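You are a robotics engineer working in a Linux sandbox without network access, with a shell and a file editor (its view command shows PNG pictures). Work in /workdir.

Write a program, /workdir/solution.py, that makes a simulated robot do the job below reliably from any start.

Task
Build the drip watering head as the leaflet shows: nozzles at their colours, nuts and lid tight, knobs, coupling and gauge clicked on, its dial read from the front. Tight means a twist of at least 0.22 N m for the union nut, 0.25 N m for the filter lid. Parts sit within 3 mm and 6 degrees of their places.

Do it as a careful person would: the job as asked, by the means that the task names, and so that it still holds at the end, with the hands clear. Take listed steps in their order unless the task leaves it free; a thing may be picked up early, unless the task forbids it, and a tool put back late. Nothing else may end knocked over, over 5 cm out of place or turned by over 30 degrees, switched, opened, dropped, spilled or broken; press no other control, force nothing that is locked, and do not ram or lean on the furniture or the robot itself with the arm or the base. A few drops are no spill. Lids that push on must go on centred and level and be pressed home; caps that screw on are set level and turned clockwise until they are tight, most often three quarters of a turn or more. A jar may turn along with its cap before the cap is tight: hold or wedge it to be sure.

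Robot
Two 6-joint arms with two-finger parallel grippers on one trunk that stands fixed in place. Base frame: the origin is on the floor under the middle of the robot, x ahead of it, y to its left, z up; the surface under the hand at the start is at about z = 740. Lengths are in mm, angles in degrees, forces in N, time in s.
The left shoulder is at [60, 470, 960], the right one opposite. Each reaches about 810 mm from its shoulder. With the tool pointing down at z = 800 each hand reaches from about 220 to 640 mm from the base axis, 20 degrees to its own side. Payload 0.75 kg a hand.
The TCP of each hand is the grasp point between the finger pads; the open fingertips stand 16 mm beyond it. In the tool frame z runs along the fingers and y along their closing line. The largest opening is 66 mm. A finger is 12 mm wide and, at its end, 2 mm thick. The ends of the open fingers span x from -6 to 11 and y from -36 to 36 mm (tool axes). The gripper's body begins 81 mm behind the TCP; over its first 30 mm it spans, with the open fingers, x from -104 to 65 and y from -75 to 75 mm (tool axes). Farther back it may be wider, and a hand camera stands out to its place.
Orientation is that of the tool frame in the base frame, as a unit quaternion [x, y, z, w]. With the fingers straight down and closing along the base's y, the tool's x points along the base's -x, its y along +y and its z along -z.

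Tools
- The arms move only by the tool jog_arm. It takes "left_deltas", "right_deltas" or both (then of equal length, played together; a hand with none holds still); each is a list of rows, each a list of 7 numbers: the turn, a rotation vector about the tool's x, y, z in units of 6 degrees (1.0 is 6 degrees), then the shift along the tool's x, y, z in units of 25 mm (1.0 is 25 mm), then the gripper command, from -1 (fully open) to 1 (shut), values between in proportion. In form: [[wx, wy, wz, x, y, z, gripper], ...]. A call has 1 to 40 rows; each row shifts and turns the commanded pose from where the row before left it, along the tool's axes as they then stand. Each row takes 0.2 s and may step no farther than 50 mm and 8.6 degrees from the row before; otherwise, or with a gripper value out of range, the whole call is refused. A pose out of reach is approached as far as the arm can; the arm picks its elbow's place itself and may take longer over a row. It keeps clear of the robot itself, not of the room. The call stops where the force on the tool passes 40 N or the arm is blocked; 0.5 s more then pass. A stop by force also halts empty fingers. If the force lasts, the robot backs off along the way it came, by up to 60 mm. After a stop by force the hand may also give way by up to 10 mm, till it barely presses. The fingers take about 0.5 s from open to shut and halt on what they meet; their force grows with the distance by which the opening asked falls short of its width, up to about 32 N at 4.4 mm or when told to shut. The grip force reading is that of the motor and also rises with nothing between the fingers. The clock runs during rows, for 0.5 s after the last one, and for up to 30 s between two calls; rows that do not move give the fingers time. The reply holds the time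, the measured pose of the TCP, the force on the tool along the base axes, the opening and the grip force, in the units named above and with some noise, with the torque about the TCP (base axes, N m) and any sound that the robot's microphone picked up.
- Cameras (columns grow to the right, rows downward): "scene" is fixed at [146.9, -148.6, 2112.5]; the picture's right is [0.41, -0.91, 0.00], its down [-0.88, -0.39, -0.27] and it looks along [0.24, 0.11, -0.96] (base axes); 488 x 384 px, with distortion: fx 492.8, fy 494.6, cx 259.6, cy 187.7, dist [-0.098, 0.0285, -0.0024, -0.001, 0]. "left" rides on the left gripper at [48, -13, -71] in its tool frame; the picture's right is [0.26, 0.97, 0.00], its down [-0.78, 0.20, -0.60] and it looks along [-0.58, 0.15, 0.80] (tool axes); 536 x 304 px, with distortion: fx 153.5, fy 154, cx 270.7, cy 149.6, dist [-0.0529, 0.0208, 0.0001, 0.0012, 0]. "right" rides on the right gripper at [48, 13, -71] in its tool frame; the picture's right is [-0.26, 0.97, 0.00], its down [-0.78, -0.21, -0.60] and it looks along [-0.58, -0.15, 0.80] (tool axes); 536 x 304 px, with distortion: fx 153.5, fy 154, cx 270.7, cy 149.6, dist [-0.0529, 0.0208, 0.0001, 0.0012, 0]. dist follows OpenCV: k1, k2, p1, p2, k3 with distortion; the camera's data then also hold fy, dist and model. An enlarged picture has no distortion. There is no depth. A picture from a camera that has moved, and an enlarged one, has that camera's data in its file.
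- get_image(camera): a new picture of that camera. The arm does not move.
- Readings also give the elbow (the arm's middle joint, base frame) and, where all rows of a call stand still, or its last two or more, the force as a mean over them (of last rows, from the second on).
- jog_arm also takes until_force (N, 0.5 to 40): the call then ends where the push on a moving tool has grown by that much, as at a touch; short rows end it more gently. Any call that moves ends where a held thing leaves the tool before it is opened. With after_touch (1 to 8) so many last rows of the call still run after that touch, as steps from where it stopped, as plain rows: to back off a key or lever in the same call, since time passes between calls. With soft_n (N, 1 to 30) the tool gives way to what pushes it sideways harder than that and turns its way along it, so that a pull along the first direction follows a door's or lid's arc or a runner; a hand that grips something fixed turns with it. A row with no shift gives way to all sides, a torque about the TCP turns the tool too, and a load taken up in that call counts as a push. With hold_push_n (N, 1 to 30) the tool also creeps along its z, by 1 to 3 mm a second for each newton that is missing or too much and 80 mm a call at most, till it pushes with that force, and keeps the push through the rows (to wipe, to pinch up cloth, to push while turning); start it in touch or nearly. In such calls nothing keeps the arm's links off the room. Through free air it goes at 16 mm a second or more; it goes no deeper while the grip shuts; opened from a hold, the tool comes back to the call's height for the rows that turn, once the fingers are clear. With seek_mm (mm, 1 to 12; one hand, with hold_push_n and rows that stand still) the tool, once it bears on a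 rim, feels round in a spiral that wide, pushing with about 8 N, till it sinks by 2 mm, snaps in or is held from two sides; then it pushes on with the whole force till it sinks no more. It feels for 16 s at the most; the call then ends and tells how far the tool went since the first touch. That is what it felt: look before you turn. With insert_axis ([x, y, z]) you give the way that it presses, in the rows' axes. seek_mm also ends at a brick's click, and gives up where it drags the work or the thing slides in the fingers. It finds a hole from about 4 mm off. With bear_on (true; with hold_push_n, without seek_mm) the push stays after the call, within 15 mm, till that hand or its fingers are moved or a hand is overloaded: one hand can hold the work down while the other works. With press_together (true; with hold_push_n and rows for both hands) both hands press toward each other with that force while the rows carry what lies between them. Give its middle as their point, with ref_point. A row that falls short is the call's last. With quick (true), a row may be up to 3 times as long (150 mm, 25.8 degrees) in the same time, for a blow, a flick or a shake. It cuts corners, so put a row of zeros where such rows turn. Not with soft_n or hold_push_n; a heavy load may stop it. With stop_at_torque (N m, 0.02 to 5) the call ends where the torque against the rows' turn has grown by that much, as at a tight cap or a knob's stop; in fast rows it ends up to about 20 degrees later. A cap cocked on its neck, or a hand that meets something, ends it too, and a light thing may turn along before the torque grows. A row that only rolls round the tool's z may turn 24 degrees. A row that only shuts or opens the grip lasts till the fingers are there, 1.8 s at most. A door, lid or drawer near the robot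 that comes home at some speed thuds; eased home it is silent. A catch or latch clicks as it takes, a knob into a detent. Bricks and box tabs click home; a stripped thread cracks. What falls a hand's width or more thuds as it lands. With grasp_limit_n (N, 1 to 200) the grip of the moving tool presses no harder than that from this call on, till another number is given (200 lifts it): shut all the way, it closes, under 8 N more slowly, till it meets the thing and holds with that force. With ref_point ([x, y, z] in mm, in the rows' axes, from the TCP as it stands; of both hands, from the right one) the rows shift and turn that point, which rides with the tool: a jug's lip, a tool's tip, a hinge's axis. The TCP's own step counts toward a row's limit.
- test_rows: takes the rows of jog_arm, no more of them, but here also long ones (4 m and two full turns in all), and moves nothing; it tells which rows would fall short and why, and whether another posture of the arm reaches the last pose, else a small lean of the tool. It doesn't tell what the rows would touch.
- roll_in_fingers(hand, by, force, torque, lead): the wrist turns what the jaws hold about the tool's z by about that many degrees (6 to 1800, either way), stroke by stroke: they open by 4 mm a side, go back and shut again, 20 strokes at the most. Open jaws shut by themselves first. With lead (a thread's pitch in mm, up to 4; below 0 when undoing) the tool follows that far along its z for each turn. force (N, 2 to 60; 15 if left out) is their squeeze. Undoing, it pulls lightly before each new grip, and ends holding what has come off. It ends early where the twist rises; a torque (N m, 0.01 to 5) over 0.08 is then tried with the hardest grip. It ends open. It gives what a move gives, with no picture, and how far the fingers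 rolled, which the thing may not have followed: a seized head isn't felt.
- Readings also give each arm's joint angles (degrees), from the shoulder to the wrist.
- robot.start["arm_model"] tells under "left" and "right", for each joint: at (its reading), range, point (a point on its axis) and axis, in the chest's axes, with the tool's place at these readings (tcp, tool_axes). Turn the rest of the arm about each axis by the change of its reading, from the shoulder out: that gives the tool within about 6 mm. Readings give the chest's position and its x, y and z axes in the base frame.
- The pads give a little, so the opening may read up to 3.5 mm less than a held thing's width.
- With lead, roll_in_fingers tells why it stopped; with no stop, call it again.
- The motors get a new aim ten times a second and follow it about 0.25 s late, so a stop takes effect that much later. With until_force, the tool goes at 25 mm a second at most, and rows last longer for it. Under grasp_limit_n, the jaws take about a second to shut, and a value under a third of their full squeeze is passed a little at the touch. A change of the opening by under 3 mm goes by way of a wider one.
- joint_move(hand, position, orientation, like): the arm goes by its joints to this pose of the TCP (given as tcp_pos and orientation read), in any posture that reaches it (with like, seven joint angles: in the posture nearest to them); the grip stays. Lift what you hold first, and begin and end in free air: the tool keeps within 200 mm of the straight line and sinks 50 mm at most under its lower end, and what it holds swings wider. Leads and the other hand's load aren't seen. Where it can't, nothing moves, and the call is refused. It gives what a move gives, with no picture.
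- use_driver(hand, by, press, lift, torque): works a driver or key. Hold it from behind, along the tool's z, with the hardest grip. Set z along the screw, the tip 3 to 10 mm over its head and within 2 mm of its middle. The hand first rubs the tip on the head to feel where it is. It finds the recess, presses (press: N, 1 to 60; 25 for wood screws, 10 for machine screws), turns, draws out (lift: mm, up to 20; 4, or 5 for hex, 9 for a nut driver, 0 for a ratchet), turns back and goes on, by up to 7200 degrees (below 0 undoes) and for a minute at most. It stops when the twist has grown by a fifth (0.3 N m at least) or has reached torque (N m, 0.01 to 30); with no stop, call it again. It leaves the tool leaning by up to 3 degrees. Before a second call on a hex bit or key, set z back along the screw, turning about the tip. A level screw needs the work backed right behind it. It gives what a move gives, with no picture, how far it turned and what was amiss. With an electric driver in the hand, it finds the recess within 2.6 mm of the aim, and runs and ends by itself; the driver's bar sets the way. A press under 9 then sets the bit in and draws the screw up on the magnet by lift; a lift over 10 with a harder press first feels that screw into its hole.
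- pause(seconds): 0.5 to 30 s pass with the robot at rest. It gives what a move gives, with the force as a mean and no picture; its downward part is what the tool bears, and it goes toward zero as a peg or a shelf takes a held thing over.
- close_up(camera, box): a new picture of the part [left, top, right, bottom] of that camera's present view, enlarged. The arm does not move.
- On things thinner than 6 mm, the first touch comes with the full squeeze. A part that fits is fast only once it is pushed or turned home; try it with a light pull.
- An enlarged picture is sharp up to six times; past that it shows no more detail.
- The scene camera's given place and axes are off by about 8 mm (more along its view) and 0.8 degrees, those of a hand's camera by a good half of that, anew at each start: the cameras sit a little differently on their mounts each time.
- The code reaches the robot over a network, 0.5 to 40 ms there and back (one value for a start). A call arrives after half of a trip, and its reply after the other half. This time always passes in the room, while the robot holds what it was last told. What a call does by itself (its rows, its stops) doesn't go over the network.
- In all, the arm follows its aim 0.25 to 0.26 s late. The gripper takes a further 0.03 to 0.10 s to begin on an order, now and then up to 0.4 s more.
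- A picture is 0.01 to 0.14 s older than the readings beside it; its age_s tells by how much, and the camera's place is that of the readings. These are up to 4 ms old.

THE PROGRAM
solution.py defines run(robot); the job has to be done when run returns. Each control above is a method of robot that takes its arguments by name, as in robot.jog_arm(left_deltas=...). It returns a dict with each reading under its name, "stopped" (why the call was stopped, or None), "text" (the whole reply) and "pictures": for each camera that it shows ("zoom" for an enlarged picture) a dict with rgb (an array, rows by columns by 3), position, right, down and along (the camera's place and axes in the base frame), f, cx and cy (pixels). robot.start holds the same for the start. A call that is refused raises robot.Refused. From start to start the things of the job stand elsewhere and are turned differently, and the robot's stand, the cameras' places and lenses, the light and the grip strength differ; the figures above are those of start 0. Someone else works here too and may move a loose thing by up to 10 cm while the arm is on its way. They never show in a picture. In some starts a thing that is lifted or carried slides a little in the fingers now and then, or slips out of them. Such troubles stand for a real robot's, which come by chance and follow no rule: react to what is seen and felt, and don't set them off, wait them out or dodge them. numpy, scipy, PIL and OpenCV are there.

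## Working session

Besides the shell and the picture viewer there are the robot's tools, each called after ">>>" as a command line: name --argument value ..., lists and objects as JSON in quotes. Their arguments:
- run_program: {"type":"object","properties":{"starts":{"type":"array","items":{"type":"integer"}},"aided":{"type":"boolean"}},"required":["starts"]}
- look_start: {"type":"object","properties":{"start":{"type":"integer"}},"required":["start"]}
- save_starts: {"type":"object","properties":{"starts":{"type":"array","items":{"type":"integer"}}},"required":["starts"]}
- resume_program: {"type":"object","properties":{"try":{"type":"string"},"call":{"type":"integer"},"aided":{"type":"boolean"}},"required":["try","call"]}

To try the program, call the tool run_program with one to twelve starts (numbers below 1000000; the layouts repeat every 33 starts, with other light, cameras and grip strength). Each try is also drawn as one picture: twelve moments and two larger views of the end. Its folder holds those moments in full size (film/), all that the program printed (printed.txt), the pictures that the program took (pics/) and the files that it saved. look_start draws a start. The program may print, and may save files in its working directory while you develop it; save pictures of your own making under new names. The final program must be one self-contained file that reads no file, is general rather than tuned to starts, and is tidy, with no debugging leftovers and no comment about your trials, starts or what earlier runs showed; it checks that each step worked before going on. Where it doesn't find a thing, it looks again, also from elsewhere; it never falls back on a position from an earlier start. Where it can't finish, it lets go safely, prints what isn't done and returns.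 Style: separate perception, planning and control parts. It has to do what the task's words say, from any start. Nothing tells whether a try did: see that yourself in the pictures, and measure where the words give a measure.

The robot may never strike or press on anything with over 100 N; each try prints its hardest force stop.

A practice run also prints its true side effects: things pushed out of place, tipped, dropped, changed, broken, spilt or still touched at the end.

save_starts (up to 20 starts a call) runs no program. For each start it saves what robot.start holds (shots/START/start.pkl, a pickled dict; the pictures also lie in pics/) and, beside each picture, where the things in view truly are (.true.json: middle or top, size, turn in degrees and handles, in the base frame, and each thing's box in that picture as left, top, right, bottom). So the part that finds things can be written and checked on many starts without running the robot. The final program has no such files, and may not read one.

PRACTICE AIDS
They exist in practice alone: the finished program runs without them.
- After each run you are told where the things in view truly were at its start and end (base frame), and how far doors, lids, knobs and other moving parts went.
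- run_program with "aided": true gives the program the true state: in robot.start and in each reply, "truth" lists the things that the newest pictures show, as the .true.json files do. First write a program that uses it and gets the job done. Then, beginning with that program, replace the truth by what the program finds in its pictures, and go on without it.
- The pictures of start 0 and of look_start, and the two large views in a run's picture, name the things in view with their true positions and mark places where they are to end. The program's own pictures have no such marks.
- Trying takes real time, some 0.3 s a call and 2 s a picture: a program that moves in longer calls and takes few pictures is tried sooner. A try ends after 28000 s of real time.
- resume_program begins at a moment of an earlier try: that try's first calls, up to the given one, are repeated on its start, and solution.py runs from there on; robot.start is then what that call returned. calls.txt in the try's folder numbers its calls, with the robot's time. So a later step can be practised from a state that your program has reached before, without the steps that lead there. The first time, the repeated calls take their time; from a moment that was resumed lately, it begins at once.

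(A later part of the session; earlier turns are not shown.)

```bash
cd /workdir && sed -n '/READY/,/===== filter gasket/p' runs/037_start250/log.txt | cut -c1-200 | head -120
```

```text
 136.8 READY Mark(x=np.float64(410.5414794271673), y=np.float64(-69.61717262832937), z=740.0, yaw=np.float64(-1.5754038197147904)) ['red', 'blue', 'yellow'] 17 ['lid 1.00 [ 548 -268  763]', 'nut 1.00 
 136.8 ===== filter screen 0 call 75 real 149
 136.8  drag [-80.54  59.62   0.  ] Mark(x=np.float64(410.5414794271673), y=np.float64(-69.61717262832937), z=740.0, yaw=np.float64(-1.5754038197147904))
 142.0   plate 0.84 448 d [-0.5  0.2 -0.5  0.3  0.1 -0.1] fresh v34
 142.0   plate 0.84 521 d [-0.4  0.   0.1  0.1  0.1  0.1]  v35
 146.9   settle [ 1.3 -1.5 -2.1 -0.8 -0.7  0. ]
 149.9   sunk [ 1.1 -0.   0.2  0.4  0.1 -0.1]
 153.1   settle [ 0.6  1.4 -4.  -0.1 -0.2 -0.2]
 158.1   sunk [ 0.2  0.9  0.   0.  -0.3  0. ]
 161.4    pull [(array([329.,   4., 796.]), 31.7, [15.8, -23.8, -11.6]), (array([ 482., -124.,  789.]), 26.2, [11.5, 4.4, -8.3])]
 163.8    ! jog_arm stopped in row 6 (left hand): the held thing left the tool; the commanded pose is now the measured one []
 169.6 PRINT Trouble: stopped in row 6 (left hand): the held thing left the tool; the commanded pose is now the measured one
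 169.6 RECOVER call 95 
 169.6    left [316.  29. 872.] 46.7 v36
 169.6    right [ 473. -120.  869.] 41.3 v37
 186.7 find_plate 0.83 677 [400. -60. 740.] v38
 186.7 ===== filter screen 0 call 106 real 202
 186.7  drag [-70.02  49.52   0.  ] Mark(x=np.float64(400.0185407415045), y=np.float64(-59.51905754728346), z=740.0, yaw=np.float64(-2.8808833631584374))
 192.2   plate 0.84 414 d [-1.5 -0.3 -0.2  0.2  0.1 -0.1] fresh v39
 192.2   plate 0.84 481 d [ 0.1  0.3  0.4  0.2  0.1 -0.1]  v40
 199.1   sunk [-0.1  0.9 -0.6  0.4  0.3  0.2]
 205.4   sunk [-0.7 -0.2 -0.5 -0.1  0.   0. ]
 208.7    pull [(array([319.,  17., 798.]), 31.7, [15.7, -23.7, -11.7]), (array([ 468., -117.,  789.]), 25.8, [18.7, 12.4, -7.3])]
 210.4    ! jog_arm stopped in row 6 (left hand): the held thing left the tool; the commanded pose is now the measured one []
 215.8 PRINT Trouble: stopped in row 6 (left hand): the held thing left the tool; the commanded pose is now the measured one
 215.8 RECOVER call 123 
 215.8    left [308.  35. 877.] 46.6 v41
 215.8    right [ 466. -117.  866.] 40.8 v42
 233.0 find_plate 0.82 678 [393. -55. 740.] v43
 233.0 ===== filter screen 0 call 134 real 254
 233.0  drag [-63.23  44.53   0.  ] Mark(x=np.float64(393.22576633605365), y=np.float64(-54.52682182673299), z=740.0, yaw=np.float64(-4.0326545825456455))
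 238.5   plate 0.85 465 d [-1.  -0.2  0.1  0.2 -0.1 -0. ] fresh v44
 238.5   plate 0.84 443 d [-0.   0.1  0.1 -0.1  0.  -0.1]  v45
 243.4   settle [ 0.6 -0.7 -0.5 -0.3 -0.2  0. ]
 248.8   sunk [ 0.1  0.2 -0.6  0.1 -0.  -0.2]
 253.8   sunk [-0.5  0.8  0.1 -0.   0.1 -0.1]
 256.9    pull [(array([315.,  21., 797.]), 31.7, [15.6, -21.8, -12.6]), (array([ 460., -113.,  783.]), 26.2, [18.1, 12.3, -11.4])]
 258.7    ! jog_arm stopped in row 6 (left hand): the held thing left the tool; the commanded pose is now the measured one []
 264.1 PRINT Trouble: stopped in row 6 (left hand): the held thing left the tool; the commanded pose is now the measured one
 264.1 RECOVER call 153 
 264.1    left [306.  41. 878.] 46.1 v46
 264.1    right [ 456. -111.  863.] 41.3 v47
 281.2 find_plate 0.82 677 [385. -48. 740.] v48
 281.2 ===== filter screen 0 call 164 real 309
 281.2  drag [-55.34  38.01   0.  ] Mark(x=np.float64(385.33973722577724), y=np.float64(-48.00721652776981), z=740.0, yaw=np.float64(-4.985491245453768))
 286.7   plate 0.80 458 d [-1.  -0.8 -0.1  0.1 -0.1 -0.2] fresh v49
 286.7   plate 0.81 486 d [ 0.3  0.7  0.3  0.1 -0.   0.1]  v50
 295.2   sunk [-0.3  0.2 -2.6  0.2  0.  -0.2]
 295.2   settle [-0.3 -0.8  0.8  0.1 -0.1  0.2]
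 299.3   sunk [ 0.2 -0.4 -1.  -0.1  0.   0.2]
 302.6    pull [(array([308.,  29., 797.]), 31.7, [14.7, -20.7, -11.5]), (array([ 451., -109.,  788.]), 26.1, [16.5, 12.1, -10.4])]
 304.8    ! jog_arm stopped in row 6 (left hand): the held thing left the tool; the commanded pose is now the measured one []
 310.5 PRINT Trouble: stopped in row 6 (left hand): the held thing left the tool; the commanded pose is now the measured one
 310.5 RECOVER call 180 
 310.5    left [299.  50. 879.] 46.6 v51
 310.5    right [ 442. -106.  867.] 41.1 v52
 324.4 find_plate 0.83 674 [372. -39. 740.] v53
 324.4 ===== filter screen 0 call 190 real 353
 324.4  drag [-42.48  29.47   0.  ] Mark(x=np.float64(372.475610326605), y=np.float64(-39.470040576494924), z=740.0, yaw=np.float64(-6.323824250968129))
 329.8   plate 0.85 405 d [-1.5 -0.7  0.3  0.  -0.  -0. ] fresh v54
 329.8   plate 0.84 494 d [ 0.4  0.2  0.   0.1 -0.   0.1]  v55
 337.0   sunk [-0.1  0.5  0.3  0.4  0.2 -0. ]
 343.5   sunk [-0.2  0.9 -0.8  0.1 -0.   0.2]
 346.8    pull [(array([298.,  38., 805.]), 15.4, [13.8, -20.6, -8.1]), (array([ 441., -103.,  788.]), 26.2, [16.5, 10.9, -10.0])]
 352.2  dragged Mark(x=np.float64(368.398372775318), y=np.float64(-36.78462092038712), z=740.0, yaw=np.float64(-6.288264038747175))
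 359.5 find_plate 0.81 675 [370. -39. 740.] v56
 367.3   plate 0.86 742 d [-0.9  0.2  0.3  0.   0.   0.1]  v57
 367.3 gains left [0.99 1.   1.03] 1
 375.1   plate 0.83 707 d [-0.1  0.4  0.2  0.1 -0.1  0.1]  v58
 375.1 gains right [1.04 1.   0.99] 1
 375.1  drag [-39.36  28.48   0.  ] Mark(x=np.float64(369.3628826458113), y=np.float64(-38.47596054981038), z=740.0, yaw=np.float64(-6.5354963675256625))
 380.2   plate 0.86 441 d [-0.4 -0.7  0.4  0.1 -0.  -0.2] fresh v59
 380.2   plate 0.83 508 d [0.4 0.7 0.3 0.1 0.  0.1]  v60
 389.2   sunk [ 0.3  0.  -1.4 -0.2 -0.2  0.1]
 395.3   sunk [-0.5 -0.8  0.4 -0.2  0.4 -0.2]
 398.6    pull [(array([295.,  41., 796.]), 31.5, [13.8, -20.1, -6.0]), (array([ 435., -100.,  790.]), 26.2, [13.3, 9.6, -9.9])]
 400.8    ! jog_arm stopped in row 6 (left hand): the held thing left the tool; the commanded pose is now the measured one []
 406.3 PRINT Trouble: stopped in row 6 (left hand): the held thing left the tool; the commanded pose is now the measured one
 406.3 RECOVER call 234 
 406.3    left [286.  69. 873.] 46.1 v61
 406.3    right [425. -96. 869.] 41.3 v62
 423.2 find_plate 0.81 679 [357. -29. 740.] v63
 423.2 ===== filter screen 0 call 245 real 455
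 423.2  drag [-27.45  29.07   0.  ] Mark(x=np.float64(357.45326985058693), y=np.float64(-29.071941180389203), z=740.0, yaw=np.float64(-8.014404130018606))
 428.7   plate 0.84 663 d [-1.4  1.   0.  -0.1  0.3  0. ] fresh v64
 428.7   plate 0.83 530 d [-0.8 -0.7  0.6 -0.   0.1  0.1]  v65
 433.7   settle [-1.4  1.6 -1.4  0.1 -0.4  0.2]
 437.8   sunk [-0.6  1.4 -1.5  0.2  0.1 -0. ]
 446.0   sunk [ 1.   1.2  0.4  0.1 -0.  -0. ]
 449.1    pull [(array([438.,  34., 788.]), 28.0, [19.1, -22.2, -12.4]), (array([269., -68., 790.]), 25.9, [-4.9, -17.5, 8.5])]
 450.6    pull [(array([428.,  49., 790.]), 27.8, [18.2, -19.1, -10.6]), (array([264., -58., 789.]), 26.1, [-1.1, -15.7, 2.9])]
 452.4    pull [(array([418.,  58., 791.]), 27.5, [17.0, -15.5, -7.1]), (array([255., -50., 789.]), 26.1, [5.5, -13.2, 5.7])]
 453.7    pull [(array([418.,  58., 791.]), 27.5, [-4.7, 11.6, 11.0]), (array([255., -50., 789.]), 26.1, [8.6, -18.6, 5.4])]
 459.7  dragged Mark(x=np.float64(336.8965635902166), y=np.float64(-1.6683751126890662), z=740.0, yaw=np.float64(-7.892386254021924))
 467.0 find_plate 0.81 679 [340.  -3. 740.] v66
 474.8   plate 0.87 744 d [-1.  -1.2  0.3 -0.  -0.   0.1]  v67
 474.8 gains left [0.99 1.   1.03] 1
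 482.6   plate 0.82 718 d [-0.   0.8  0.1  0.  -0.1 -0. ]  v68
 482.6 gains right [1.04 1.   0.99] 1
 482.6  approach filter screen [ 509. -211.  774.] right pitch 15 cost 0.9 to [343.  62. 786.]
 486.2   part filter screen 0.92 at [ 508.2 -211.2  748.2] tilt 0 d [-0.7 -0.1 -1.6] v69
 488.3   part filter screen 0.88 at [ 508.3 -211.1  747.6] tilt 0 d [ 0.1  0.1 -0.6] v70
 498.5   sunk [ 1.3  1.3 -0.2  0.1 -0.3 -0.3]
 499.9   closed 26.9 18.3
 503.0   held 0.89 356 change [-0.8 -0.8 -0.3  1.1  0.1 -0.3] gap 26.9 v71
 503.0  insert 0
 507.9   held 0.88 356 change [ 0.1  0.1  0.1 -0.2  0.1  0. ] gap 26.6 v72
 507.9   plate 0.83 677 d [-0.3  0.4 -0.1  0.2 -0.   0.1] fresh v73
 509.9   held 0.90 355 change [ 0.  -0.1  0.   0.1  0.  -0. ] gap 26.6 v74
 509.9   plate 0.77 710 d [-0.4  0.4  0.   0.2  0.  -0. ]  v75
 516.7   settle [ 1.4  0.6 -0.3  0.1 -0.2 -0. ]
 526.8   lower True 72.7(0.4,0.4) 63.7(0.6,0.1) 55.3(1.0,0.2) 48.5(0.5,0.3) 43.7(1.3,0.1) 43.5(1.1,-0.1) 42.1(0.3,-0.3)F3/16 42.1(0.5,-0.2)F3/14
 531.2   plate 0.78 676 d [-0.1  0.3  0.1  0.2 -0.1  0. ]  v76
 531.2   SEATED True True 0.85 91 [-0.  -0.1  0.5 -0.1  0.1]  v77
 531.2 ===== filter gasket 0 call 319 real 565
```

```bash
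cd /workdir; wc -l src/*; cat dev/f2.py; cat src/35_finding.py
```

```text
   178 src/10_geometry.py
   273 src/20_models.py
   187 src/30_vision.py
   269 src/35_finding.py
    85 src/37_fallen.py
   107 src/40_calibration.py
   414 src/50_planning.py
   295 src/60_control.py
   237 src/70_lookout.py
   301 src/80_skills.py
   159 src/90_job.py
  2505 total
from vv import *
import glob
def find_plate2(view, others=NO_SOLIDS, grain=3.5, top=30, n=4):
    centres = view.on_level(lattice((0.2, 0.8, 6), (0.25, 0.75, 3)) * view.size, TABLE)
    guesses = [slide(view, PLATE, flat_pose(*centre, yaw), 45, grain, others) for centre in centres for yaw in range(0, 360, 9)]
    guesses = [slide(view, PLATE, at, 15, grain, others) for at, _ in sorted(guesses, key=lambda guess: -guess[1])[:top]]
    guesses.sort(key=lambda guess: -guess[1] * len(view.outline(PLATE, guess[0], others)[0]) ** 0.5)
    fits = [fit_plate(view, at, 15, others) for at, _ in guesses[:n]]
    return max(fits, key=lambda fit: fit.score * min(1, fit.points / 250))
for d in sorted(glob.glob('runs/03[2-7]_start*'))[int(sys.argv[1])::2]:
    try: V=pickle.load(open(d+'/views.pkl','rb'))
    except Exception: continue
    F=[(i,x) for i,x in enumerate(V) if x['tag'].startswith('find')]; F=F[:2]+F[2:][-1:]; out=[]; t=time.time()
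    for i,x in F:
        v=unpack(x); f=find_plate2(v); out.append('%d:%s→%.2f'%(i+1,x['tag'][5:],f.score)+('!!' if f.score<.72 else ''))
    print(d,*out,'%.1fs'%((time.time()-t)/max(len(F),1)),flush=True)


# ======================================================================================
# Perception: finding the plate and the parts
# ======================================================================================

# Colours as the logarithms of red and of blue over green.
COLOURS = {"wood": (0.18, -0.22), "red": (0.73, -0.16), "green": (-0.45, -0.26), "blue": (-0.33, 0.54),
           "yellow": (0.17, -0.86), "grey": (-0.03, 0.06)}


def white_balance(view, plate, others):
    """The gains with which a camera shows the plate as grey."""
    points = carry(plate, lattice((-112, 112, 29), (-70, 95, 22), (PLATE_SIZE[2], PLATE_SIZE[2], 1)))
    columns, rows = view.pixels(points[view.shows(points, PLATE.solids(plate), others)]).round().astype(int).T
    colour = np.percentile(view.rgb[rows, columns], 30, axis=0) + 1
    return colour[1] / colour


def colour_mask(view, colour):
    if "colours" not in view.maps:
        logs = np.log(view.smooth + 10)
        chroma = logs[..., None, ::2] - logs[..., None, 1:2]
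        view.maps["colours"] = length(chroma - np.float32(list(COLOURS.values()))).argmin(-1)
    return view.maps["colours"] == list(COLOURS).index(colour)


def edges_of(view, kind):
    """The view in which a part's edges are sought. The gasket's are faint, so only its redness is kept."""
    if kind is not GASKET:
        return view
    logs, tint = np.log(view.smooth + 10), copy.copy(view)
    red = logs[..., :1] - logs[..., 1:2]
    tint.smooth = np.repeat(150 * (red - max(float(np.median(red)), 0.17) - 0.1).clip(0, 0.3), 3, 2)
    tint.maps, tint.grain = {}, 3.0
    return tint


def silhouette(view, points):
    return cv2.convexHull(view.pixels(points).clip(-3000, 3000).astype(np.float32))


def filled(view, outlines, grown=0):
    """A mask of the picture's pixels inside the outlines."""
    mask = np.zeros(view.rgb.shape[:2], np.uint8)
    for outline in outlines:
        cv2.fillConvexPoly(mask, outline.round().astype(np.int32), 1)
    return cv2.dilate(mask, np.ones((2 * grown + 1,) * 2, np.uint8)) > 0


def finger_mask(view):
    fingers = [carry(view.tool, (np.vstack(pair) + (0, view.gap / 2, 0)) * (1, side, 1))
               for side in (-1, 1) for pair in zip(FINGER_CORNERS[:2], FINGER_CORNERS[1:3])]
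    return filled(view, [silhouette(view, finger) for finger in fingers], grown=int(view.focal / 60))


def blobs(view, colour, hidden):
    """The outlines of the patches of a colour, and whether each is seen whole."""
    mask = cv2.morphologyEx((colour_mask(view, colour) & ~hidden).astype(np.uint8), cv2.MORPH_OPEN, np.ones((3, 3)))
    border = cv2.dilate(np.pad(hidden[1:-1, 1:-1], 1, constant_values=True).astype(np.uint8), np.ones((3, 3)))
    for contour in cv2.findContours(mask, cv2.RETR_EXTERNAL, cv2.CHAIN_APPROX_NONE)[0]:
        if cv2.contourArea(contour) > 25:
            whole = border[contour[:, 0, 1], contour[:, 0, 0]].mean() < 0.1
            yield cv2.convexHull(contour).astype(np.float32), whole


def overlap(a, b):
    common = cv2.intersectConvexConvex(a, b)[0]
    return common / (cv2.contourArea(a) + cv2.contourArea(b) - common + 1e-6)


def centre_of(outline):
    moments = cv2.moments(outline)
    return np.array([moments["m10"], moments["m01"]]) / (moments["m00"] + 1e-9)


def coloured_points(kind, at):
    """The points that bound the patch of colour that a part shows."""
    return carry(at, kind.hull[kind.hull[:, 2] > kind.height - 1.5] if kind.shiny and at[2, 2] > 0.7 else kind.hull)


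def share_of(view, colour, points, others=NO_SOLIDS):
    """The share of the visible points that show a colour."""
    columns, rows = view.pixels(points[view.shows(points, others=others)]).round().astype(int).T
    return colour_mask(view, colour)[rows, columns].sum() / max(len(rows), 4)


def colour_share(view, kind, at, others=NO_SOLIDS):
    """The share of a part's visible surface that shows its colour."""
    points = coloured_points(kind, at)
    return share_of(view, kind.colour, points.mean(0) + (points - points.mean(0)) * (0.92 if kind is GASKET else 0.75), others)


def attitudes(kind):
    """The ways in which a part may be laid out: upright or on its side."""
    yield np.eye(3)
    if kind not in RINGS:
        slant = np.degrees(np.arctan2(3.6, 30)) if kind.shape is NOZZLE_SHAPE else 0
        for yaw in range(0, 180 if kind.reversible else 360, 15):
            yield rot(UP * yaw) @ rot((0, 90 + slant, 0))


def spread_for(kind, at, across, height):
    """How far a part that rests may be from a pose: one that stands can only be shifted."""
    if at[2, 2] < 0.7:
        return [across, across, height, 3, 3, 12]
    return [across, across, height] + [8 if kind in RINGS else 0.3] * 2 + [0.01]


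def explain_blob(view, outline, kind):
    """The pose of a part that best explains a patch of colour."""
    guesses = []
    for turn in attitudes(kind):
        at = kind.resting(0, 0, BOARD + kind.raised, turn)
        at = shifted(at, (view.on_level(centre_of(outline), at[2, 3]) - at[:3, 3]))
        for _ in range(2):
            points = coloured_points(kind, at)
            here, there = view.on_level(np.array([centre_of(silhouette(view, points)), centre_of(outline)]),
                                        points[:, 2].mean())
            at = shifted(at, there - here)
        guesses.append((overlap(silhouette(view, coloured_points(kind, at)), outline), at))
    fits, edges = [Fit(np.eye(4))], edges_of(view, kind)
    for match, at in guesses[:1] + sorted(guesses[1:], key=lambda guess: -guess[0])[:2]:
        if match > 0.35:
            start, _ = slide(edges, kind.shape, at, 5, 0.7)
            fit = fit_edges(edges, kind.shape, start, spread_for(kind, at, 8, 4), 2)
            match = max(overlap(silhouette(view, points), outline)
                        for points in (coloured_points(kind, fit.pose), carry(fit.pose, kind.hull)))
            fit.score *= min(1, match / 0.8) * (1 if at[2, 2] > 0.7 else 0.85)
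            if kind in RINGS:
                fit.score *= 1 - 0.5 * share_of(view, kind.colour, carry(fit.pose, circle(1.5, kind.height, 6)))
            fits.append(fit)
    return max(fits, key=lambda fit: fit.score)


def find_parts(view, kinds, ignored=()):
    """The parts that a view shows whole. `ignored` are sets of points that bound other things."""
    hidden, found = finger_mask(view) | filled(view, [silhouette(view, points) for points in ignored]), []
    for colour in dict.fromkeys(kind.colour for kind in kinds):
        for outline, whole in blobs(view, colour, hidden):
            if whole:
                trials = [(kind, explain_blob(view, outline, kind)) for kind in kinds if kind.colour == colour]
                found.append(max(trials, key=lambda trial: trial[1].score))
    return [Part(kind, fit.pose, fit.score) for kind, fit in found if fit.score > 0.45]


def fit_resting(view, part, reach, others):
    """Finds a part again that rests within a reach of where it was."""
    kind, edges = part.kind, edges_of(view, part.kind)
    start, _ = slide(edges, kind.shape, part.pose, reach, 0.7, others)
    fit = fit_edges(edges, kind.shape, start, spread_for(kind, start, 8, 6), 4 if kind is GASKET else 2, others, worth=25)
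    if kind is SEAL and angle_between(fit.pose[:3, 2], UP) < 10:
        level = flat_pose(*fit.pose[:3, 3], heading(start[:, 0]))
        fit = fit_edges(view, kind.shape, level, [8, 8, 6, 0.01, 0.01, 0.01], 1, others)
    fit.score *= min(1, colour_share(view, kind, fit.pose, others) / 0.6)
    return fit


def fit_held(view, load, sure):
    """Finds a part between the fingers, also where it has slid or swung in them; `sure` if it was seen there before."""
    kind, at, pad = load.kind, view.tool @ load.pose, carry(view.tool, PAD)
    forward = unit(np.cross(view.tool[:3, 1], at[:3, 2]))
    axes = np.column_stack([forward, np.cross(at[:3, 2], forward), at[:3, 2]])
    edges, droop = edges_of(view, kind), 3 if kind is GASKET else 1.5
    fits = [fit_edges(edges, kind.shape, at, [2, 1, 2, droop, 2.5, 0.01], 1.5, worth=30, axes=axes)]
    if sure:
        fits.append(fit_edges(edges, kind.shape, at, [0.3] * 5 + [0.01], 0.4, axes=axes))
        fits[0].score -= 0.06
    if max(fit.score for fit in fits) < 0.7:
        for x, z, swung in itertools.product((-4, 0, 4), (0, -5), (-12, 0, 12)):
            start = pose(pad + axes @ (x, 0, z), rot(axes[:, 1] * swung)) @ pose(-pad) @ at
            fits.append(fit_edges(edges, kind.shape, start, [4, 1, 4, droop, 8, 0.01], 2.5, worth=30, axes=axes))
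            fits[-1].score -= 0.1
    for fit in fits:
        fit.score *= min(1, colour_share(view, kind, fit.pose) / 0.5)
    return max(fits, key=lambda fit: fit.score)


def fit_seated(view, seat, plate, others):
    """Finds a part on its fitting, also where it stands too high or aside."""
    kind, others, fits = seat.kind, np.vstack([others, PLATE.solids(plate)]), []
    edges = edges_of(view, kind)
    for z, reach in ((seat.height, 0), (seat.height + 2, 8), (seat.rim, 8)):
        start = slide(edges, kind.shape, plate @ seat.at(z), reach, 0.7, others)[0] if reach else plate @ seat.at(z)
        fits.append(fit_edges(edges, kind.shape, start, [2, 2, 4, 4, 4, 0.01], 3, others, worth=30))
        fits[-1].score *= min(1, colour_share(view, kind, fits[-1].pose, others) / 0.5) * (0.9 if reach else 1)
        if fits[-1].score > 0.8:
            break
    return max(fits, key=lambda fit: fit.score)


def judge_seat(view, seat, plate, fit):
    """Whether a part is on its seat, and whether it lies flat. A seal shows as red in the outlet's mouth, not on its rim."""
    if seat.kind is SEAL:
        mouth, rim = (share_of(view, "red", carry(plate @ seat.at(seat.rim), circle(r, 0, 24))) for r in (6.5, 12.3))
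        return mouth > 0.3 and rim < 0.2, mouth > 0.75
    off = twist_between(plate @ seat.at(seat.height), fit.pose)
    errors = np.array([length(off[:2]), abs(off[2]), length(off[3:5])])
    there = fit.score > 0.5 and (errors < {GASKET: (3, 14, 21), SCREEN: (3, 5, 5)}.get(seat.kind, (4, 8, 12))).all()
    if there and seat.kind is GAUGE:
        dial, match = read_dial(view, fit.pose)
        there = match < 0.35 or abs(dial) < 5.5
    return there, seat.kind is not GASKET or errors[2] < 9


def fit_plate(view, guess, reach, others):
    """Finds the plate again within a reach of where it was."""
    if reach < 6:
        return fit_edges(view, PLATE, guess, [4, 4, 3, 0.7, 0.7, 1], reach, others, worth=60)
    turned = [slide(view, PLATE, guess @ flat_pose(0, 0, 0, yaw), reach, 2.5, others) for yaw in range(-9, 10, 3)]
    return fit_edges(view, PLATE, max(turned, key=lambda trial: trial[1])[0], [30, 30, 20, 5, 5, 8], 7, others, worth=60)


def find_plate(view, others=NO_SOLIDS):
    """Finds the plate anywhere in a view, beginning at its coloured labels."""
    guesses = [(flat_pose(0, 0, TABLE), 0.0)]
    for colour in NOZZLES:
        for outline, _ in blobs(view, colour, finger_mask(view)):
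            corners = view.on_level(outline[:, 0], TABLE + PLATE_SIZE[2])[:, :2].astype(np.float32)
            (x, y), sides, angle = cv2.minAreaRect(corners)
            if 42 < max(sides) < 68 and 11 < min(sides) < 27:
                for yaw, column in itertools.product(angle + 90 * (sides[1] > sides[0]) + np.array([0, 180]), COLUMNS):
                    at = flat_pose(x, y, TABLE, yaw) @ pose((-column, -LABEL_ROW, 0))
                    guesses.append(slide(view, PLATE, at, 12, 2.5, others))
    fits = [fit_edges(view, PLATE, at, [30, 30, 20, 5, 5, 8], 7, others, worth=60)
            for at, score in sorted(guesses, key=lambda guess: -guess[1])[:3] if score > 0]
    return max(fits, key=lambda fit: fit.score * min(1, fit.points / 250), default=Fit(np.eye(4)))


def label_votes(view, plate):
    """For each label, the share of it that shows each of the nozzles' colours."""
    patch = np.array([(x, LABEL_ROW + y, PLATE_SIZE[2]) for x in range(-24, 25, 4) for y in range(-6, 7, 3)])
    votes = []
    for column in COLUMNS:
        points = carry(plate, patch + (column, 0, 0))
        columns, rows = view.pixels(points[view.shows(points, PLATE.solids(plate))]).round().astype(int).T
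        votes.append([colour_mask(view, colour)[rows, columns].sum() / len(patch) for colour in NOZZLES])
    return np.array(votes)


def dial_pattern(image):
    """The fine detail of a dial, drawn at 3 pixels per mm, by angle and radius."""
    detail = cv2.GaussianBlur(image, (0, 0), 1.0) - cv2.GaussianBlur(image, (0, 0), 5.0)
    return [cv2.warpPolar(detail, (54, 360), (66 + dx, 66 + dy), 54, cv2.INTER_LINEAR)[:, 12:]
            for dx, dy in itertools.product((0, -1.5, 1.5), repeat=2)]


def drawn_dial():
    """The gauge's face when it is read from -y: nine ticks, the needle at the first, and BAR below the hub."""
    image = np.zeros((133, 133), np.uint8)
    strokes = [(225 - 33.75 * k, 15.2 if k % 2 else 12.8, 18, 255) for k in range(9)] + [(225, 0, 13, 150)]
    for angle, inner, outer, white in strokes:
        way = 3 * np.array([np.cos(np.radians(angle)), -np.sin(np.radians(angle))])
        ends = [tuple(np.round((66 + radius * way) * 16).astype(int)) for radius in (inner, outer)]
        cv2.line(image, *ends, white, 3, cv2.LINE_AA, 4)
    cv2.putText(image, "BAR", (43, 107), cv2.FONT_HERSHEY_SIMPLEX, 0.76, 255, 2, cv2.LINE_AA)
    return dial_pattern(image.astype(np.float32))[0]


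def read_dial(view, at):
    """By how much a gauge's dial is turned in the frame of a pose, and how well it then matches."""
    steps = (np.arange(133) - 66) / 3
    face = np.stack([*np.meshgrid(steps, -steps), np.full((133, 133), GAUGE.height)], -1)
    drawn, matches = drawn_dial(), []
    for seen in dial_pattern(view.sample(view.pixels(carry(at, face))).mean(2)):
        spectrum = (np.fft.rfft(seen, axis=0) * np.fft.rfft(drawn, axis=0).conj()).sum(1)
        matches.append(np.fft.irfft(spectrum) / (np.linalg.norm(seen) * np.linalg.norm(drawn) + 1e-6))
    matches = np.max(matches, axis=0)
    return wrap(-float(matches.argmax())), float(matches.max())
```

```bash
cd /workdir; cat src/10_geometry.py src/20_models.py
```

```text
"""Builds the drip watering head that the leaflet shows.

Lengths are in mm, angles in degrees and forces in N. A pose is a 4 x 4 matrix in the base frame.
The parts of this file: geometry, models, perception, planning, control, the job.
"""
import contextlib
import copy
import itertools
import re
from collections import Counter
from dataclasses import dataclass, field

import cv2
import numpy as np
from scipy.spatial import ConvexHull
from scipy.spatial.distance import cdist
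from scipy.spatial.transform import Rotation

cv2.setNumThreads(1)

HANDS = ("left", "right")
UP = np.array([0.0, 0.0, 1.0])


class Trouble(Exception):
    """A step did not work; the caller may try again."""


# ======================================================================================
# Geometry
# ======================================================================================

def rot(vector):
    """The rotation matrix of a rotation vector."""
    return cv2.Rodrigues(np.radians(np.asarray(vector, float)))[0]


def rotvec(matrix):
    return Rotation.from_matrix(matrix).as_rotvec(degrees=True)


def pose(place=(0, 0, 0), turn=np.eye(3)):
    result = np.eye(4)
    result[:3, :3], result[:3, 3] = turn, place
    return result


def flat_pose(x, y, z, yaw=0.0):
    return pose((x, y, z), rot(UP * yaw))


def inverse(a):
    return pose(-a[:3, :3].T @ a[:3, 3], a[:3, :3].T)


def carry(a, points):
    return np.asarray(points, float) @ a[:3, :3].T + a[:3, 3]


def shifted(a, by):
    return pose(a[:3, 3] + by, a[:3, :3])


def moved(a, twist):
    """The pose shifted by twist[:3] and turned about its own origin by twist[3:], in base axes."""
    return pose(a[:3, 3] + twist[:3], rot(twist[3:]) @ a[:3, :3])


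def twist_between(a, b):
    return np.r_[b[:3, 3] - a[:3, 3], rotvec(b[:3, :3] @ a[:3, :3].T)]


def length(vector):
    return np.linalg.norm(vector, axis=-1)


def unit(vector):
    return vector / (length(vector)[..., None] + 1e-12)


def heading(vector):
    return np.degrees(np.arctan2(vector[1], vector[0]))


def wrap(angle):
    return (angle + 180) % 360 - 180


def turn_onto(a, b):
    """The shortest rotation vector that takes direction a to direction b."""
    axis = np.cross(a, b)
    return unit(axis) * np.degrees(np.arctan2(length(axis), a @ b))


def angle_between(a, b):
    return np.degrees(np.arctan2(length(np.cross(a, b)), a @ b))


def swing(axis, a, b):
    """The angle about an axis that brings direction a nearest to direction b."""
    return np.degrees(np.arctan2(np.cross(a, b) @ axis, a @ b - (a @ axis) * (b @ axis)))


def tool_turn(yaw, pitch=0.0):
    """Fingers down, pitched forward toward the heading yaw, with the camera behind them."""
    return rot(UP * yaw) @ rot((0, -pitch, 0)) @ np.diag([-1.0, 1.0, -1.0])


class Kinematics:
    """One arm's chain of six joints."""

    JOINTS = [0, 1, 3, 4, 5, 6]
    REACH = 600.0

    def __init__(self, model, chest):
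        self.zero = np.array(model["at"])[self.JOINTS]
        self.limits = np.array(model["range"])[self.JOINTS]
        self.points = np.array(model["point"])[self.JOINTS] + chest
        self.axes = unit(np.array(model["axis"])[self.JOINTS])
        self.tool = pose(model["tcp"] + chest, Rotation.from_matrix(np.transpose(model["tool_axes"])).as_matrix())
        self.shoulder, self.sense = self.points[1], np.sign(self.axes[5] @ self.tool[:3, 2])
        self.wrist = carry(inverse(self.tool), self.points[4])
        links = self.points[[2, 4]] - self.points[[1, 2]]
        self.links, self.bend = length(links), angle_between(*links)
        self.errors = np.zeros(6)       # about how far the joints lie from their readings

    def chain(self, angles):
        """The tool's pose, and a point and the direction of each joint's axis."""
        frame, points, axes = np.eye(4), [], []
        for axis, point, angle in zip(self.axes, self.points, angles - self.zero):
            points.append(carry(frame, point))
            axes.append(frame[:3, :3] @ axis)
            turn = rot(axis * angle)
            frame = frame @ pose(point - turn @ point, turn)
        return frame @ self.tool, np.array(points), np.array(axes)

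    def forward(self, angles):
        return self.chain(angles)[0]

    def jacobian(self, angles, local=(0, 0, 0)):
        """The tool's pose, and the twist of a point of the tool for one degree of each joint."""
        tool, points, axes = self.chain(angles)
        return tool, np.vstack([np.radians(np.cross(axes, carry(tool, local) - points)).T, axes.T])

    def span(self, goal):
        """How far the wrist is from the shoulder in a pose."""
        return length(carry(goal, self.wrist) - self.shoulder)

    def backward(self, goal):
        """The joint angles for a pose; None near a joint's end, a stretched elbow or a straight wrist."""
        wrist, span, (upper, lower) = carry(goal, self.wrist), self.span(goal), self.links
        if not 200 < span < self.REACH:
            return None
        angles = self.zero.copy()
        angles[2] += np.degrees(np.arccos((span ** 2 - upper ** 2 - lower ** 2) / (2 * upper * lower))) - self.bend
        for joint in (0, 1):
            _, points, axes = self.chain(angles)
            angles[joint] += swing(axes[joint], points[4] - points[joint], wrist - points[joint])
        _, points, _ = self.chain(angles)
        angles[4] = angle_between(points[4] - points[2], goal[:3, 2])
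        if angles[4] < 10:
            return None
        for joint, column in ((3, 2), (5, 0)):
            tool, _, axes = self.chain(angles)
            angles[joint] = wrap(angles[joint] + swing(axes[joint], tool[:3, column], goal[:3, column]))
        tool, jacobian = self.jacobian(angles)
        angles += np.linalg.solve(jacobian, twist_between(tool, goal))
        return angles if ((angles > self.limits[:, 0] + 8) & (angles < self.limits[:, 1] - 8)).all() else None

    def weight_torques(self, angles):
        """About how many N m the arm's own weight puts on each joint."""
        tool, points, axes = self.chain(angles)
        middles = [0.3 * points[1] + 0.7 * points[2], (points[2] + points[4]) / 2, carry(tool, (-15, 0, -130))]
        torques = np.zeros(6)
        for joint, first in ((1, 0), (2, 1), (3, 2), (4, 2)):
            arm = np.sum(middles[first:] - points[joint], axis=0)
            torques[joint] = np.cross(arm, -0.0088 * UP) @ axes[joint]
        return torques


# ======================================================================================
# Models: the shapes of the hand, the plate and the parts
# ======================================================================================

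TABLE, TABLE_FRONT = 740.0, 190.0
BOARD = TABLE + 8.0
STAND_FRONT, STAND_TOP = 180.0, 845.0       # the robot's own stand


class Shape:
    """The edges that a thing shows in a picture, and the cylinders that it fills."""

    def __init__(self):
        self.circles, self.walls, self.pipes, self.lines, self.cylinders = [], [], [], [], []
        self.rims = []      # circles that show at one height on the eye's side and at another beyond

    def add_post(self, x, y, sections, circles):
        """An upright round thing: sections are (radius, z, radius, z), circles (radius, z)."""
        for r0, z0, r1, z1 in sections:
            self.walls.append((x, y, r0, z0, r1, z1))
            self.cylinders.append((x, y, z0, x, y, z1, min(r0, r1)))
        self.circles += [(x, y, z, r) for r, z in circles]

    def add_pipe(self, a, b, radius):
        self.pipes.append((np.array(a, float), np.array(b, float), radius))
        self.cylinders.append((*a, *b, radius))

    def add_lines(self, *corners):
        self.lines += [(np.array(a, float), np.array(b, float)) for a, b in zip(corners, corners[1:])]

    def solids(self, at):
        """Rows of (one end, other end, radius) in the base frame."""
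        c = np.array(self.cylinders, float).reshape(-1, 7)
        return np.c_[carry(at, c[:, :3]), carry(at, c[:, 3:6]), c[:, 6]]

    def edges(self, eye, step):
        """Points on the edges as seen from the eye, and the edges' directions there."""
        points, directions, lines = [], [], list(self.lines)
        for x, y, near, far, r in [(x, y, z, z, r) for x, y, z, r in self.circles] + self.rims:
            a = np.linspace(0, 2 * np.pi, max(6, int(2 * np.pi * r / step)), endpoint=False)
            z = np.where(eye[0] * np.cos(a) + eye[1] * np.sin(a) > r, near, far)
            points.append(np.stack([x + r * np.cos(a), y + r * np.sin(a), z], 1))
            directions.append(np.stack([-np.sin(a), np.cos(a), 0 * a], 1))
        for x, y, r0, z0, r1, z1 in self.walls:
            to_eye = eye - (x, y, z0)
            cosine = (r0 + to_eye[2] * (r1 - r0) / (z1 - z0)) / (np.hypot(*to_eye[:2]) + 1e-9)
            for side in (-1, 1) if abs(cosine) < 1 else ():
                a = np.arctan2(to_eye[1], to_eye[0]) + side * np.arccos(cosine)
                out = np.array([np.cos(a), np.sin(a), 0])
                lines.append((r0 * out + (x, y, z0), r1 * out + (x, y, z1)))
        for a, b, r in self.pipes:
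            axis = unit(b - a)
            to_eye = eye - a - axis * ((eye - a) @ axis)
            cosine = min(r / length(to_eye), 1)
            for side in (-1, 1):
                out = cosine * unit(to_eye) + side * np.sqrt(1 - cosine ** 2) * np.cross(axis, unit(to_eye))
                lines.append((a + r * out, b + r * out))
        for a, b in lines:
            count = max(1, int(length(b - a) / step))
            points.append(a + ((np.arange(count) + 0.5) / count)[:, None] * (b - a))
            directions.append(np.tile(unit(b - a), (count, 1)))
        return np.vstack(points), np.vstack(directions)


# One finger in tool axes, with y counted outward from half the opening: z, x from, x to, y from, y to.
FINGER = [(16, -1.2, 8.5, 0, 2.1), (-30, -17.6, 18, 4.4, 21.7), (-47, -23, 26.5, 6, 26), (-81, -26, 26, 7, 28)]
FINGERTIP, PAD = np.array([3.6, 0.0, 16.0]), np.array([3.6, 0.0, 13.0])
FINGER_CORNERS = np.array([[(x, y, z) for x in (x0, x1) for y in (y0, y1)] for z, x0, x1, y0, y1 in FINGER])
FINGER_PLANES = [np.unique(ConvexHull(np.vstack(pair)).equations.round(5), axis=0)
                 for pair in zip(FINGER_CORNERS, FINGER_CORNERS[1:])]


def lattice(*spans):
    """The points of a lattice, given (from, to, count) for each axis."""
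    return np.array(list(itertools.product(*[np.linspace(*span) for span in spans])))


FINGER_SKIN = np.vstack([lattice((x0, x1, 5), (y0, y1, 3), (z, z, 1))
                         for z in (16, 12, 8, 3, -3, -10, -18, -27, -37, -47, -60, -72)
                         for x0, x1, y0, y1 in [[np.interp(z, *np.array(FINGER)[::-1, [0, k]].T) for k in (1, 2, 3, 4)]]])
HAND_SKIN = np.vstack([lattice((-42, 42, 7), (-75, 75, 11), (-81, -111, 2)),
                       lattice((-104, 65, 13), (-35, 35, 6), (-81, -111, 2)),
                       lattice((32, 64, 3), (-33, 33, 5), (-66, -66, 1)),
                       lattice((-45, 45, 4), (-45, 45, 4), (-140, -220, 3))])


def finger_skin(gap):
    """Points all over both fingers, in tool axes."""
    return np.vstack([(FINGER_SKIN + (0, gap / 2, 0)) * (1, side, 1) for side in (-1, 1)])


def finger_shape(gap):
    """The straight outlines of the open fingertips, in tool axes."""
    shape = Shape()
    for side in (-1, 1):
        for line in ([(0.0, -0.08, 16), (7.3, -0.08, 16)], [(-1.87, 0.1, 14.2), (-14.05, 3.44, -20)],
                     [(8.92, 2.91, 14.08), (13.45, 12.32, -8)]):
            shape.add_lines(*[(x, side * (gap / 2 + y), z) for x, y, z in line])
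    return shape


# The plate's frame lies on the table under its middle, with the labels toward -y.
PLATE_SIZE = np.array([119.4, 99.5, 15.0])
COLUMNS = (-78.0, 0.0, 78.0)
LABEL_ROW, OUTLET_ROW, VALVE_ROW, REAR_ROW = -86.8, -58.3, 1.7, 65.7


def plate_shape():
    shape, (w, d, top), pipe = Shape(), PLATE_SIZE, 27.35
    for x in COLUMNS:
        shape.add_post(x, OUTLET_ROW, [(13.0, top, 13.0, 46.3), (13.25, 46.3, 13.25, 56.4)],
                       [(13.0, top), (13.25, 46.3), (13.25, 56.4), (10.65, 56.4)])
        shape.add_post(x, VALVE_ROW, [(14.95, top, 14.95, 47.25), (3.5, 47.25, 3.5, 58.1)],
                       [(14.95, top), (14.95, 47.25), (3.5, 47.25), (3.5, 58.1)])
        shape.add_pipe((x, OUTLET_ROW, pipe), (x, VALVE_ROW, pipe), 9.0)
        shape.add_lines((x + 27.8, -96.3, top), (x + 27.8, -77.2, top), (x - 27.8, -77.2, top), (x - 27.8, -96.3, top))
    for x, body, shoulder, stud, end in ((-78, 15.65, 45.55, 7.3, 63.6), (78, 13.6, 45.45, 4.4, 57.6)):
        shape.add_post(x, REAR_ROW, [(body, top, body, shoulder), (stud, shoulder, stud, end)],
                       [(body, top), (body, shoulder), (stud, shoulder), (stud, end)])
    shape.add_post(0, REAR_ROW, [(28.8, top, 28.8, 61.4), (23.65, 61.4, 23.65, 78.4)],
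                   [(28.8, top), (28.8, 61.4), (23.65, 78.4), (20.55, 78.4)])
    for y in (VALVE_ROW, REAR_ROW):
        shape.add_pipe((-78, y, pipe), (78, y, pipe), 11.05)
    shape.add_pipe((0, VALVE_ROW, pipe), (0, REAR_ROW, pipe), 11.05)
    shape.add_lines(*[(x * w, y * d, top - 0.5) for x, y in ((-1, -1), (1, -1), (1, 1), (-1, 1), (-1, -1))])
    return shape


PLATE = plate_shape()
PLATE_CORNERS = np.array([(-1, -1, 1), (1, -1, 1), (1, 1, 1), (-1, 1, 1)]) * PLATE_SIZE
LABEL_CORNERS = lattice((-28, 28, 2), (LABEL_ROW - 10, LABEL_ROW + 10, 2), (PLATE_SIZE[2], PLATE_SIZE[2], 1))
PLATE_HULL = np.vstack([PLATE_CORNERS, PLATE_CORNERS * (1, 1, 0), lattice((-98, 98, 2), (-75, 95, 2), (80, 80, 1))])
PLATE_POSTS = [(x, y, r) for x, y, z0, _, _, z1, r in PLATE.cylinders if z0 == PLATE_SIZE[2] and r < 20]


def lathe(profile, circles):
    """A round part from its outline and its visible circles, both as (radius, z)."""
    shape = Shape()
    shape.add_post(0, 0, [(*a, *b) for a, b in zip(profile, profile[1:]) if b[1] > a[1]], circles)
    return shape


def circle(radius, z, count=16):
    a = np.linspace(0, 2 * np.pi, count, endpoint=False)
    return np.c_[radius * np.cos(a), radius * np.sin(a), np.full(count, z)]


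def thin_ring(outer, inner, height):
    """A ring of which only the silhouette counts."""
    shape, corners = Shape(), circle((outer + inner) / 2, height / 2, 12)
    shape.rims = [(0, 0, 0.8, height - 0.8, outer), (0, 0, height - 0.8, 0.8, inner)]
    shape.cylinders = [(*a, *b, 1.5) for a, b in zip(corners, np.roll(corners, 1, 0))]
    return shape


@dataclass(eq=False)
class Kind:
    """A kind of part. Its frame lies in the middle of its underside."""
    name: str
    colour: str
    shape: Shape
    grip_width: float
    grip_height: float      # of the fingertips over its underside
    squeeze: float
    steepest: float         # how far the tool may lean while it puts the part on
    raised: float = 0.0     # how high its holder keeps it over the board
    reversible: bool = False
    shiny: bool = False     # its sides mirror the table

    def __post_init__(self):
        rings = {(r, z) for _, _, z, r in self.shape.circles} | {w[k:k + 2] for w in self.shape.walls for k in (2, 4)}
        rings |= {(rim[4], z) for rim in self.shape.rims for z in rim[2:4]}
        self.hull = np.vstack([circle(r, z) for r, z in sorted(rings)])
        self.radius, self.height = self.hull[:, 0].max(), self.hull[:, 2].max()
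        self.middle = UP * self.height / 2

    def resting(self, x, y, level, turn=np.eye(3)):
        """The pose in which it rests on a level with its middle over a place."""
        dx, dy, _ = turn @ self.middle
        return pose((x - dx, y - dy, level - (self.hull @ turn[2]).min()), turn)


NOZZLE_SHAPE = lathe([(10, 0), (10, 6.8), (6.4, 6.8), (6.4, 32.5), (2.9, 35), (2.9, 43), (2.2, 46)],
                     [(10, 6.8), (2.2, 46)])
NOZZLES = {colour: Kind(colour + " nozzle", colour, NOZZLE_SHAPE, 12.8, 21, 20, 35) for colour in ("red", "blue", "yellow")}
SCREEN = Kind("filter screen", "grey",
              lathe([(14, 0), (14, 47.5)], [(14, z) for z in (0.5, 5, 15, 19, 29, 33, 43)] + [(13, 48), (10.3, 48)]),
              28, 38, 20, 35, reversible=True, shiny=True)
GASKET = Kind("filter gasket", "red", thin_ring(29, 24.3, 4), 4, 1.5, 10, 20, raised=7, reversible=True)
LID = Kind("filter lid", "green", lathe([(28.9, 0.5), (28.9, 29)], [(24.3, 0.5), (28.45, 0.9), (28.45, 30)]), 57.8, 14, 200, 30)
COUPLING = Kind("hose coupling", "yellow",
                lathe([(14.7, 0), (14.7, 20.3), (12.6, 20.3), (12.6, 30.5), (6.3, 34), (6.3, 48), (5, 52.8)],
                      [(14.6, 0), (14.4, 20.3), (12.6, 30.5), (5.1, 52.8), (3.6, 52.8)]), 25, 24, 200, 30)
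GAUGE = Kind("pressure gauge", "grey",
             lathe([(11, 0), (11, 16), (21.7, 16), (21.7, 31)], [(11, 0.3), (21.7, 16), (21.1, 32), (19.6, 32)]),
             43.4, 19, 200, 30, shiny=True)
KNOB = Kind("valve knob", "green", lathe([(14.4, 2), (14.4, 16.5)], [(4.4, 0.1), (13.95, 0.1), (14, 18)]), 27.8, 6, 200, 35)
SEAL = Kind("rubber seal", "red", lathe([(9.8, 1), (9.8, 4)], [(9.8, 0.9), (8.8, 5), (4.9, 5)]),
            20, 2.6, 6, 20, raised=7, reversible=True)
NUT = Kind("union nut", "grey", lathe([(18.2, 0.5), (18.2, 15)], [(13.4, 0.5), (17.3, 0.7), (17.35, 16.1), (7.5, 16.1)]),
           35.6, 4, 200, 30)
GASKET_WALL = 26.6          # the middle of the gasket's wall lies this far from its axis
RINGS = (SEAL, GASKET)
# How a part is pressed from above: the opening of the fingers, and the height of their tips on it.
PRESSED = {COUPLING: (16, 33), GAUGE: (0.5, 32), KNOB: (0.5, 18), GASKET: (50.5, 4), SEAL: (5, 5)}
KINDS = [SCREEN, GASKET, LID, COUPLING, GAUGE, KNOB, SEAL, NUT, *NOZZLES.values()]
KITS = ((GASKET, LID, COUPLING, GAUGE), (KNOB, SEAL, NUT, *NOZZLES.values()))       # each is laid out on a board


WELL_SEEN = 0.62


@dataclass(eq=False)
class Part:
    kind: Kind
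    pose: np.ndarray
    score: float = 1.0      # how well it was seen
    dial: float = 0.0       # by how much a gauge's dial is turned in its frame

    @property
    def centre(self):
        return carry(self.pose, self.kind.middle)

    @property
    def hull(self):
        return carry(self.pose, self.kind.hull)

    @property
    def solids(self):
        return self.kind.shape.solids(self.pose)

    @property
    def upright(self):
        return self.pose[2, 2] > 0.7

    def carried(self, by):
        return Part(self.kind, by @ self.pose, self.score, self.dial)


@dataclass(eq=False)
class Seat:
    """Where a part belongs on the plate. The heights are those of the part's underside."""
    kind: Kind
    x: float
    y: float
    rim: float              # where it first meets the plate's fitting
    rest: float             # how far the hand takes it down
    home: float             # where it ends
    fastening: str = "none"
    height: float = None    # where the part is now, if it is there
    turned: float = 0.0     # how far it has been screwed on
    high_side: float = None     # the heading in which a gasket hangs on the neck
    fast: bool = False      # clicked on, tight or lying flat
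    done: bool = False

    def empty(self):
        self.height, self.turned, self.high_side, self.fast, self.done = None, 0.0, None, False, False

    def at(self, z, yaw=0.0):
        return flat_pose(self.x, self.y, z, yaw)


def leaflet_steps(colours):
    """The seats in the order of the leaflet, given the colours of the three labels."""
    return ([Seat(SCREEN, 0, REAR_ROW, 78.4, 42.0, 42.0), Seat(GASKET, 0, REAR_ROW, 78.4, 77.4, 61.4),
             Seat(LID, 0, REAR_ROW, 78.4, 75.0, 66.0, "screw"), Seat(COUPLING, -78, REAR_ROW, 63.6, 45.3, 45.7, "click"),
             Seat(GAUGE, 78, REAR_ROW, 57.6, 45.5, 46.0, "click")]
            + [Seat(KNOB, x, VALVE_ROW, 58.1, 47.3, 48.0, "click") for x in COLUMNS]
            + [Seat(SEAL, x, OUTLET_ROW, 56.4, 54.6, 46.0) for x in COLUMNS]
            + [Seat(NOZZLES[colour], x, OUTLET_ROW, 56.4, 51.0, 51.0) for x, colour in zip(COLUMNS, colours)]
            + [Seat(NUT, x, OUTLET_ROW, 97.0, 54.5, 48.3, "screw") for x in COLUMNS])
```

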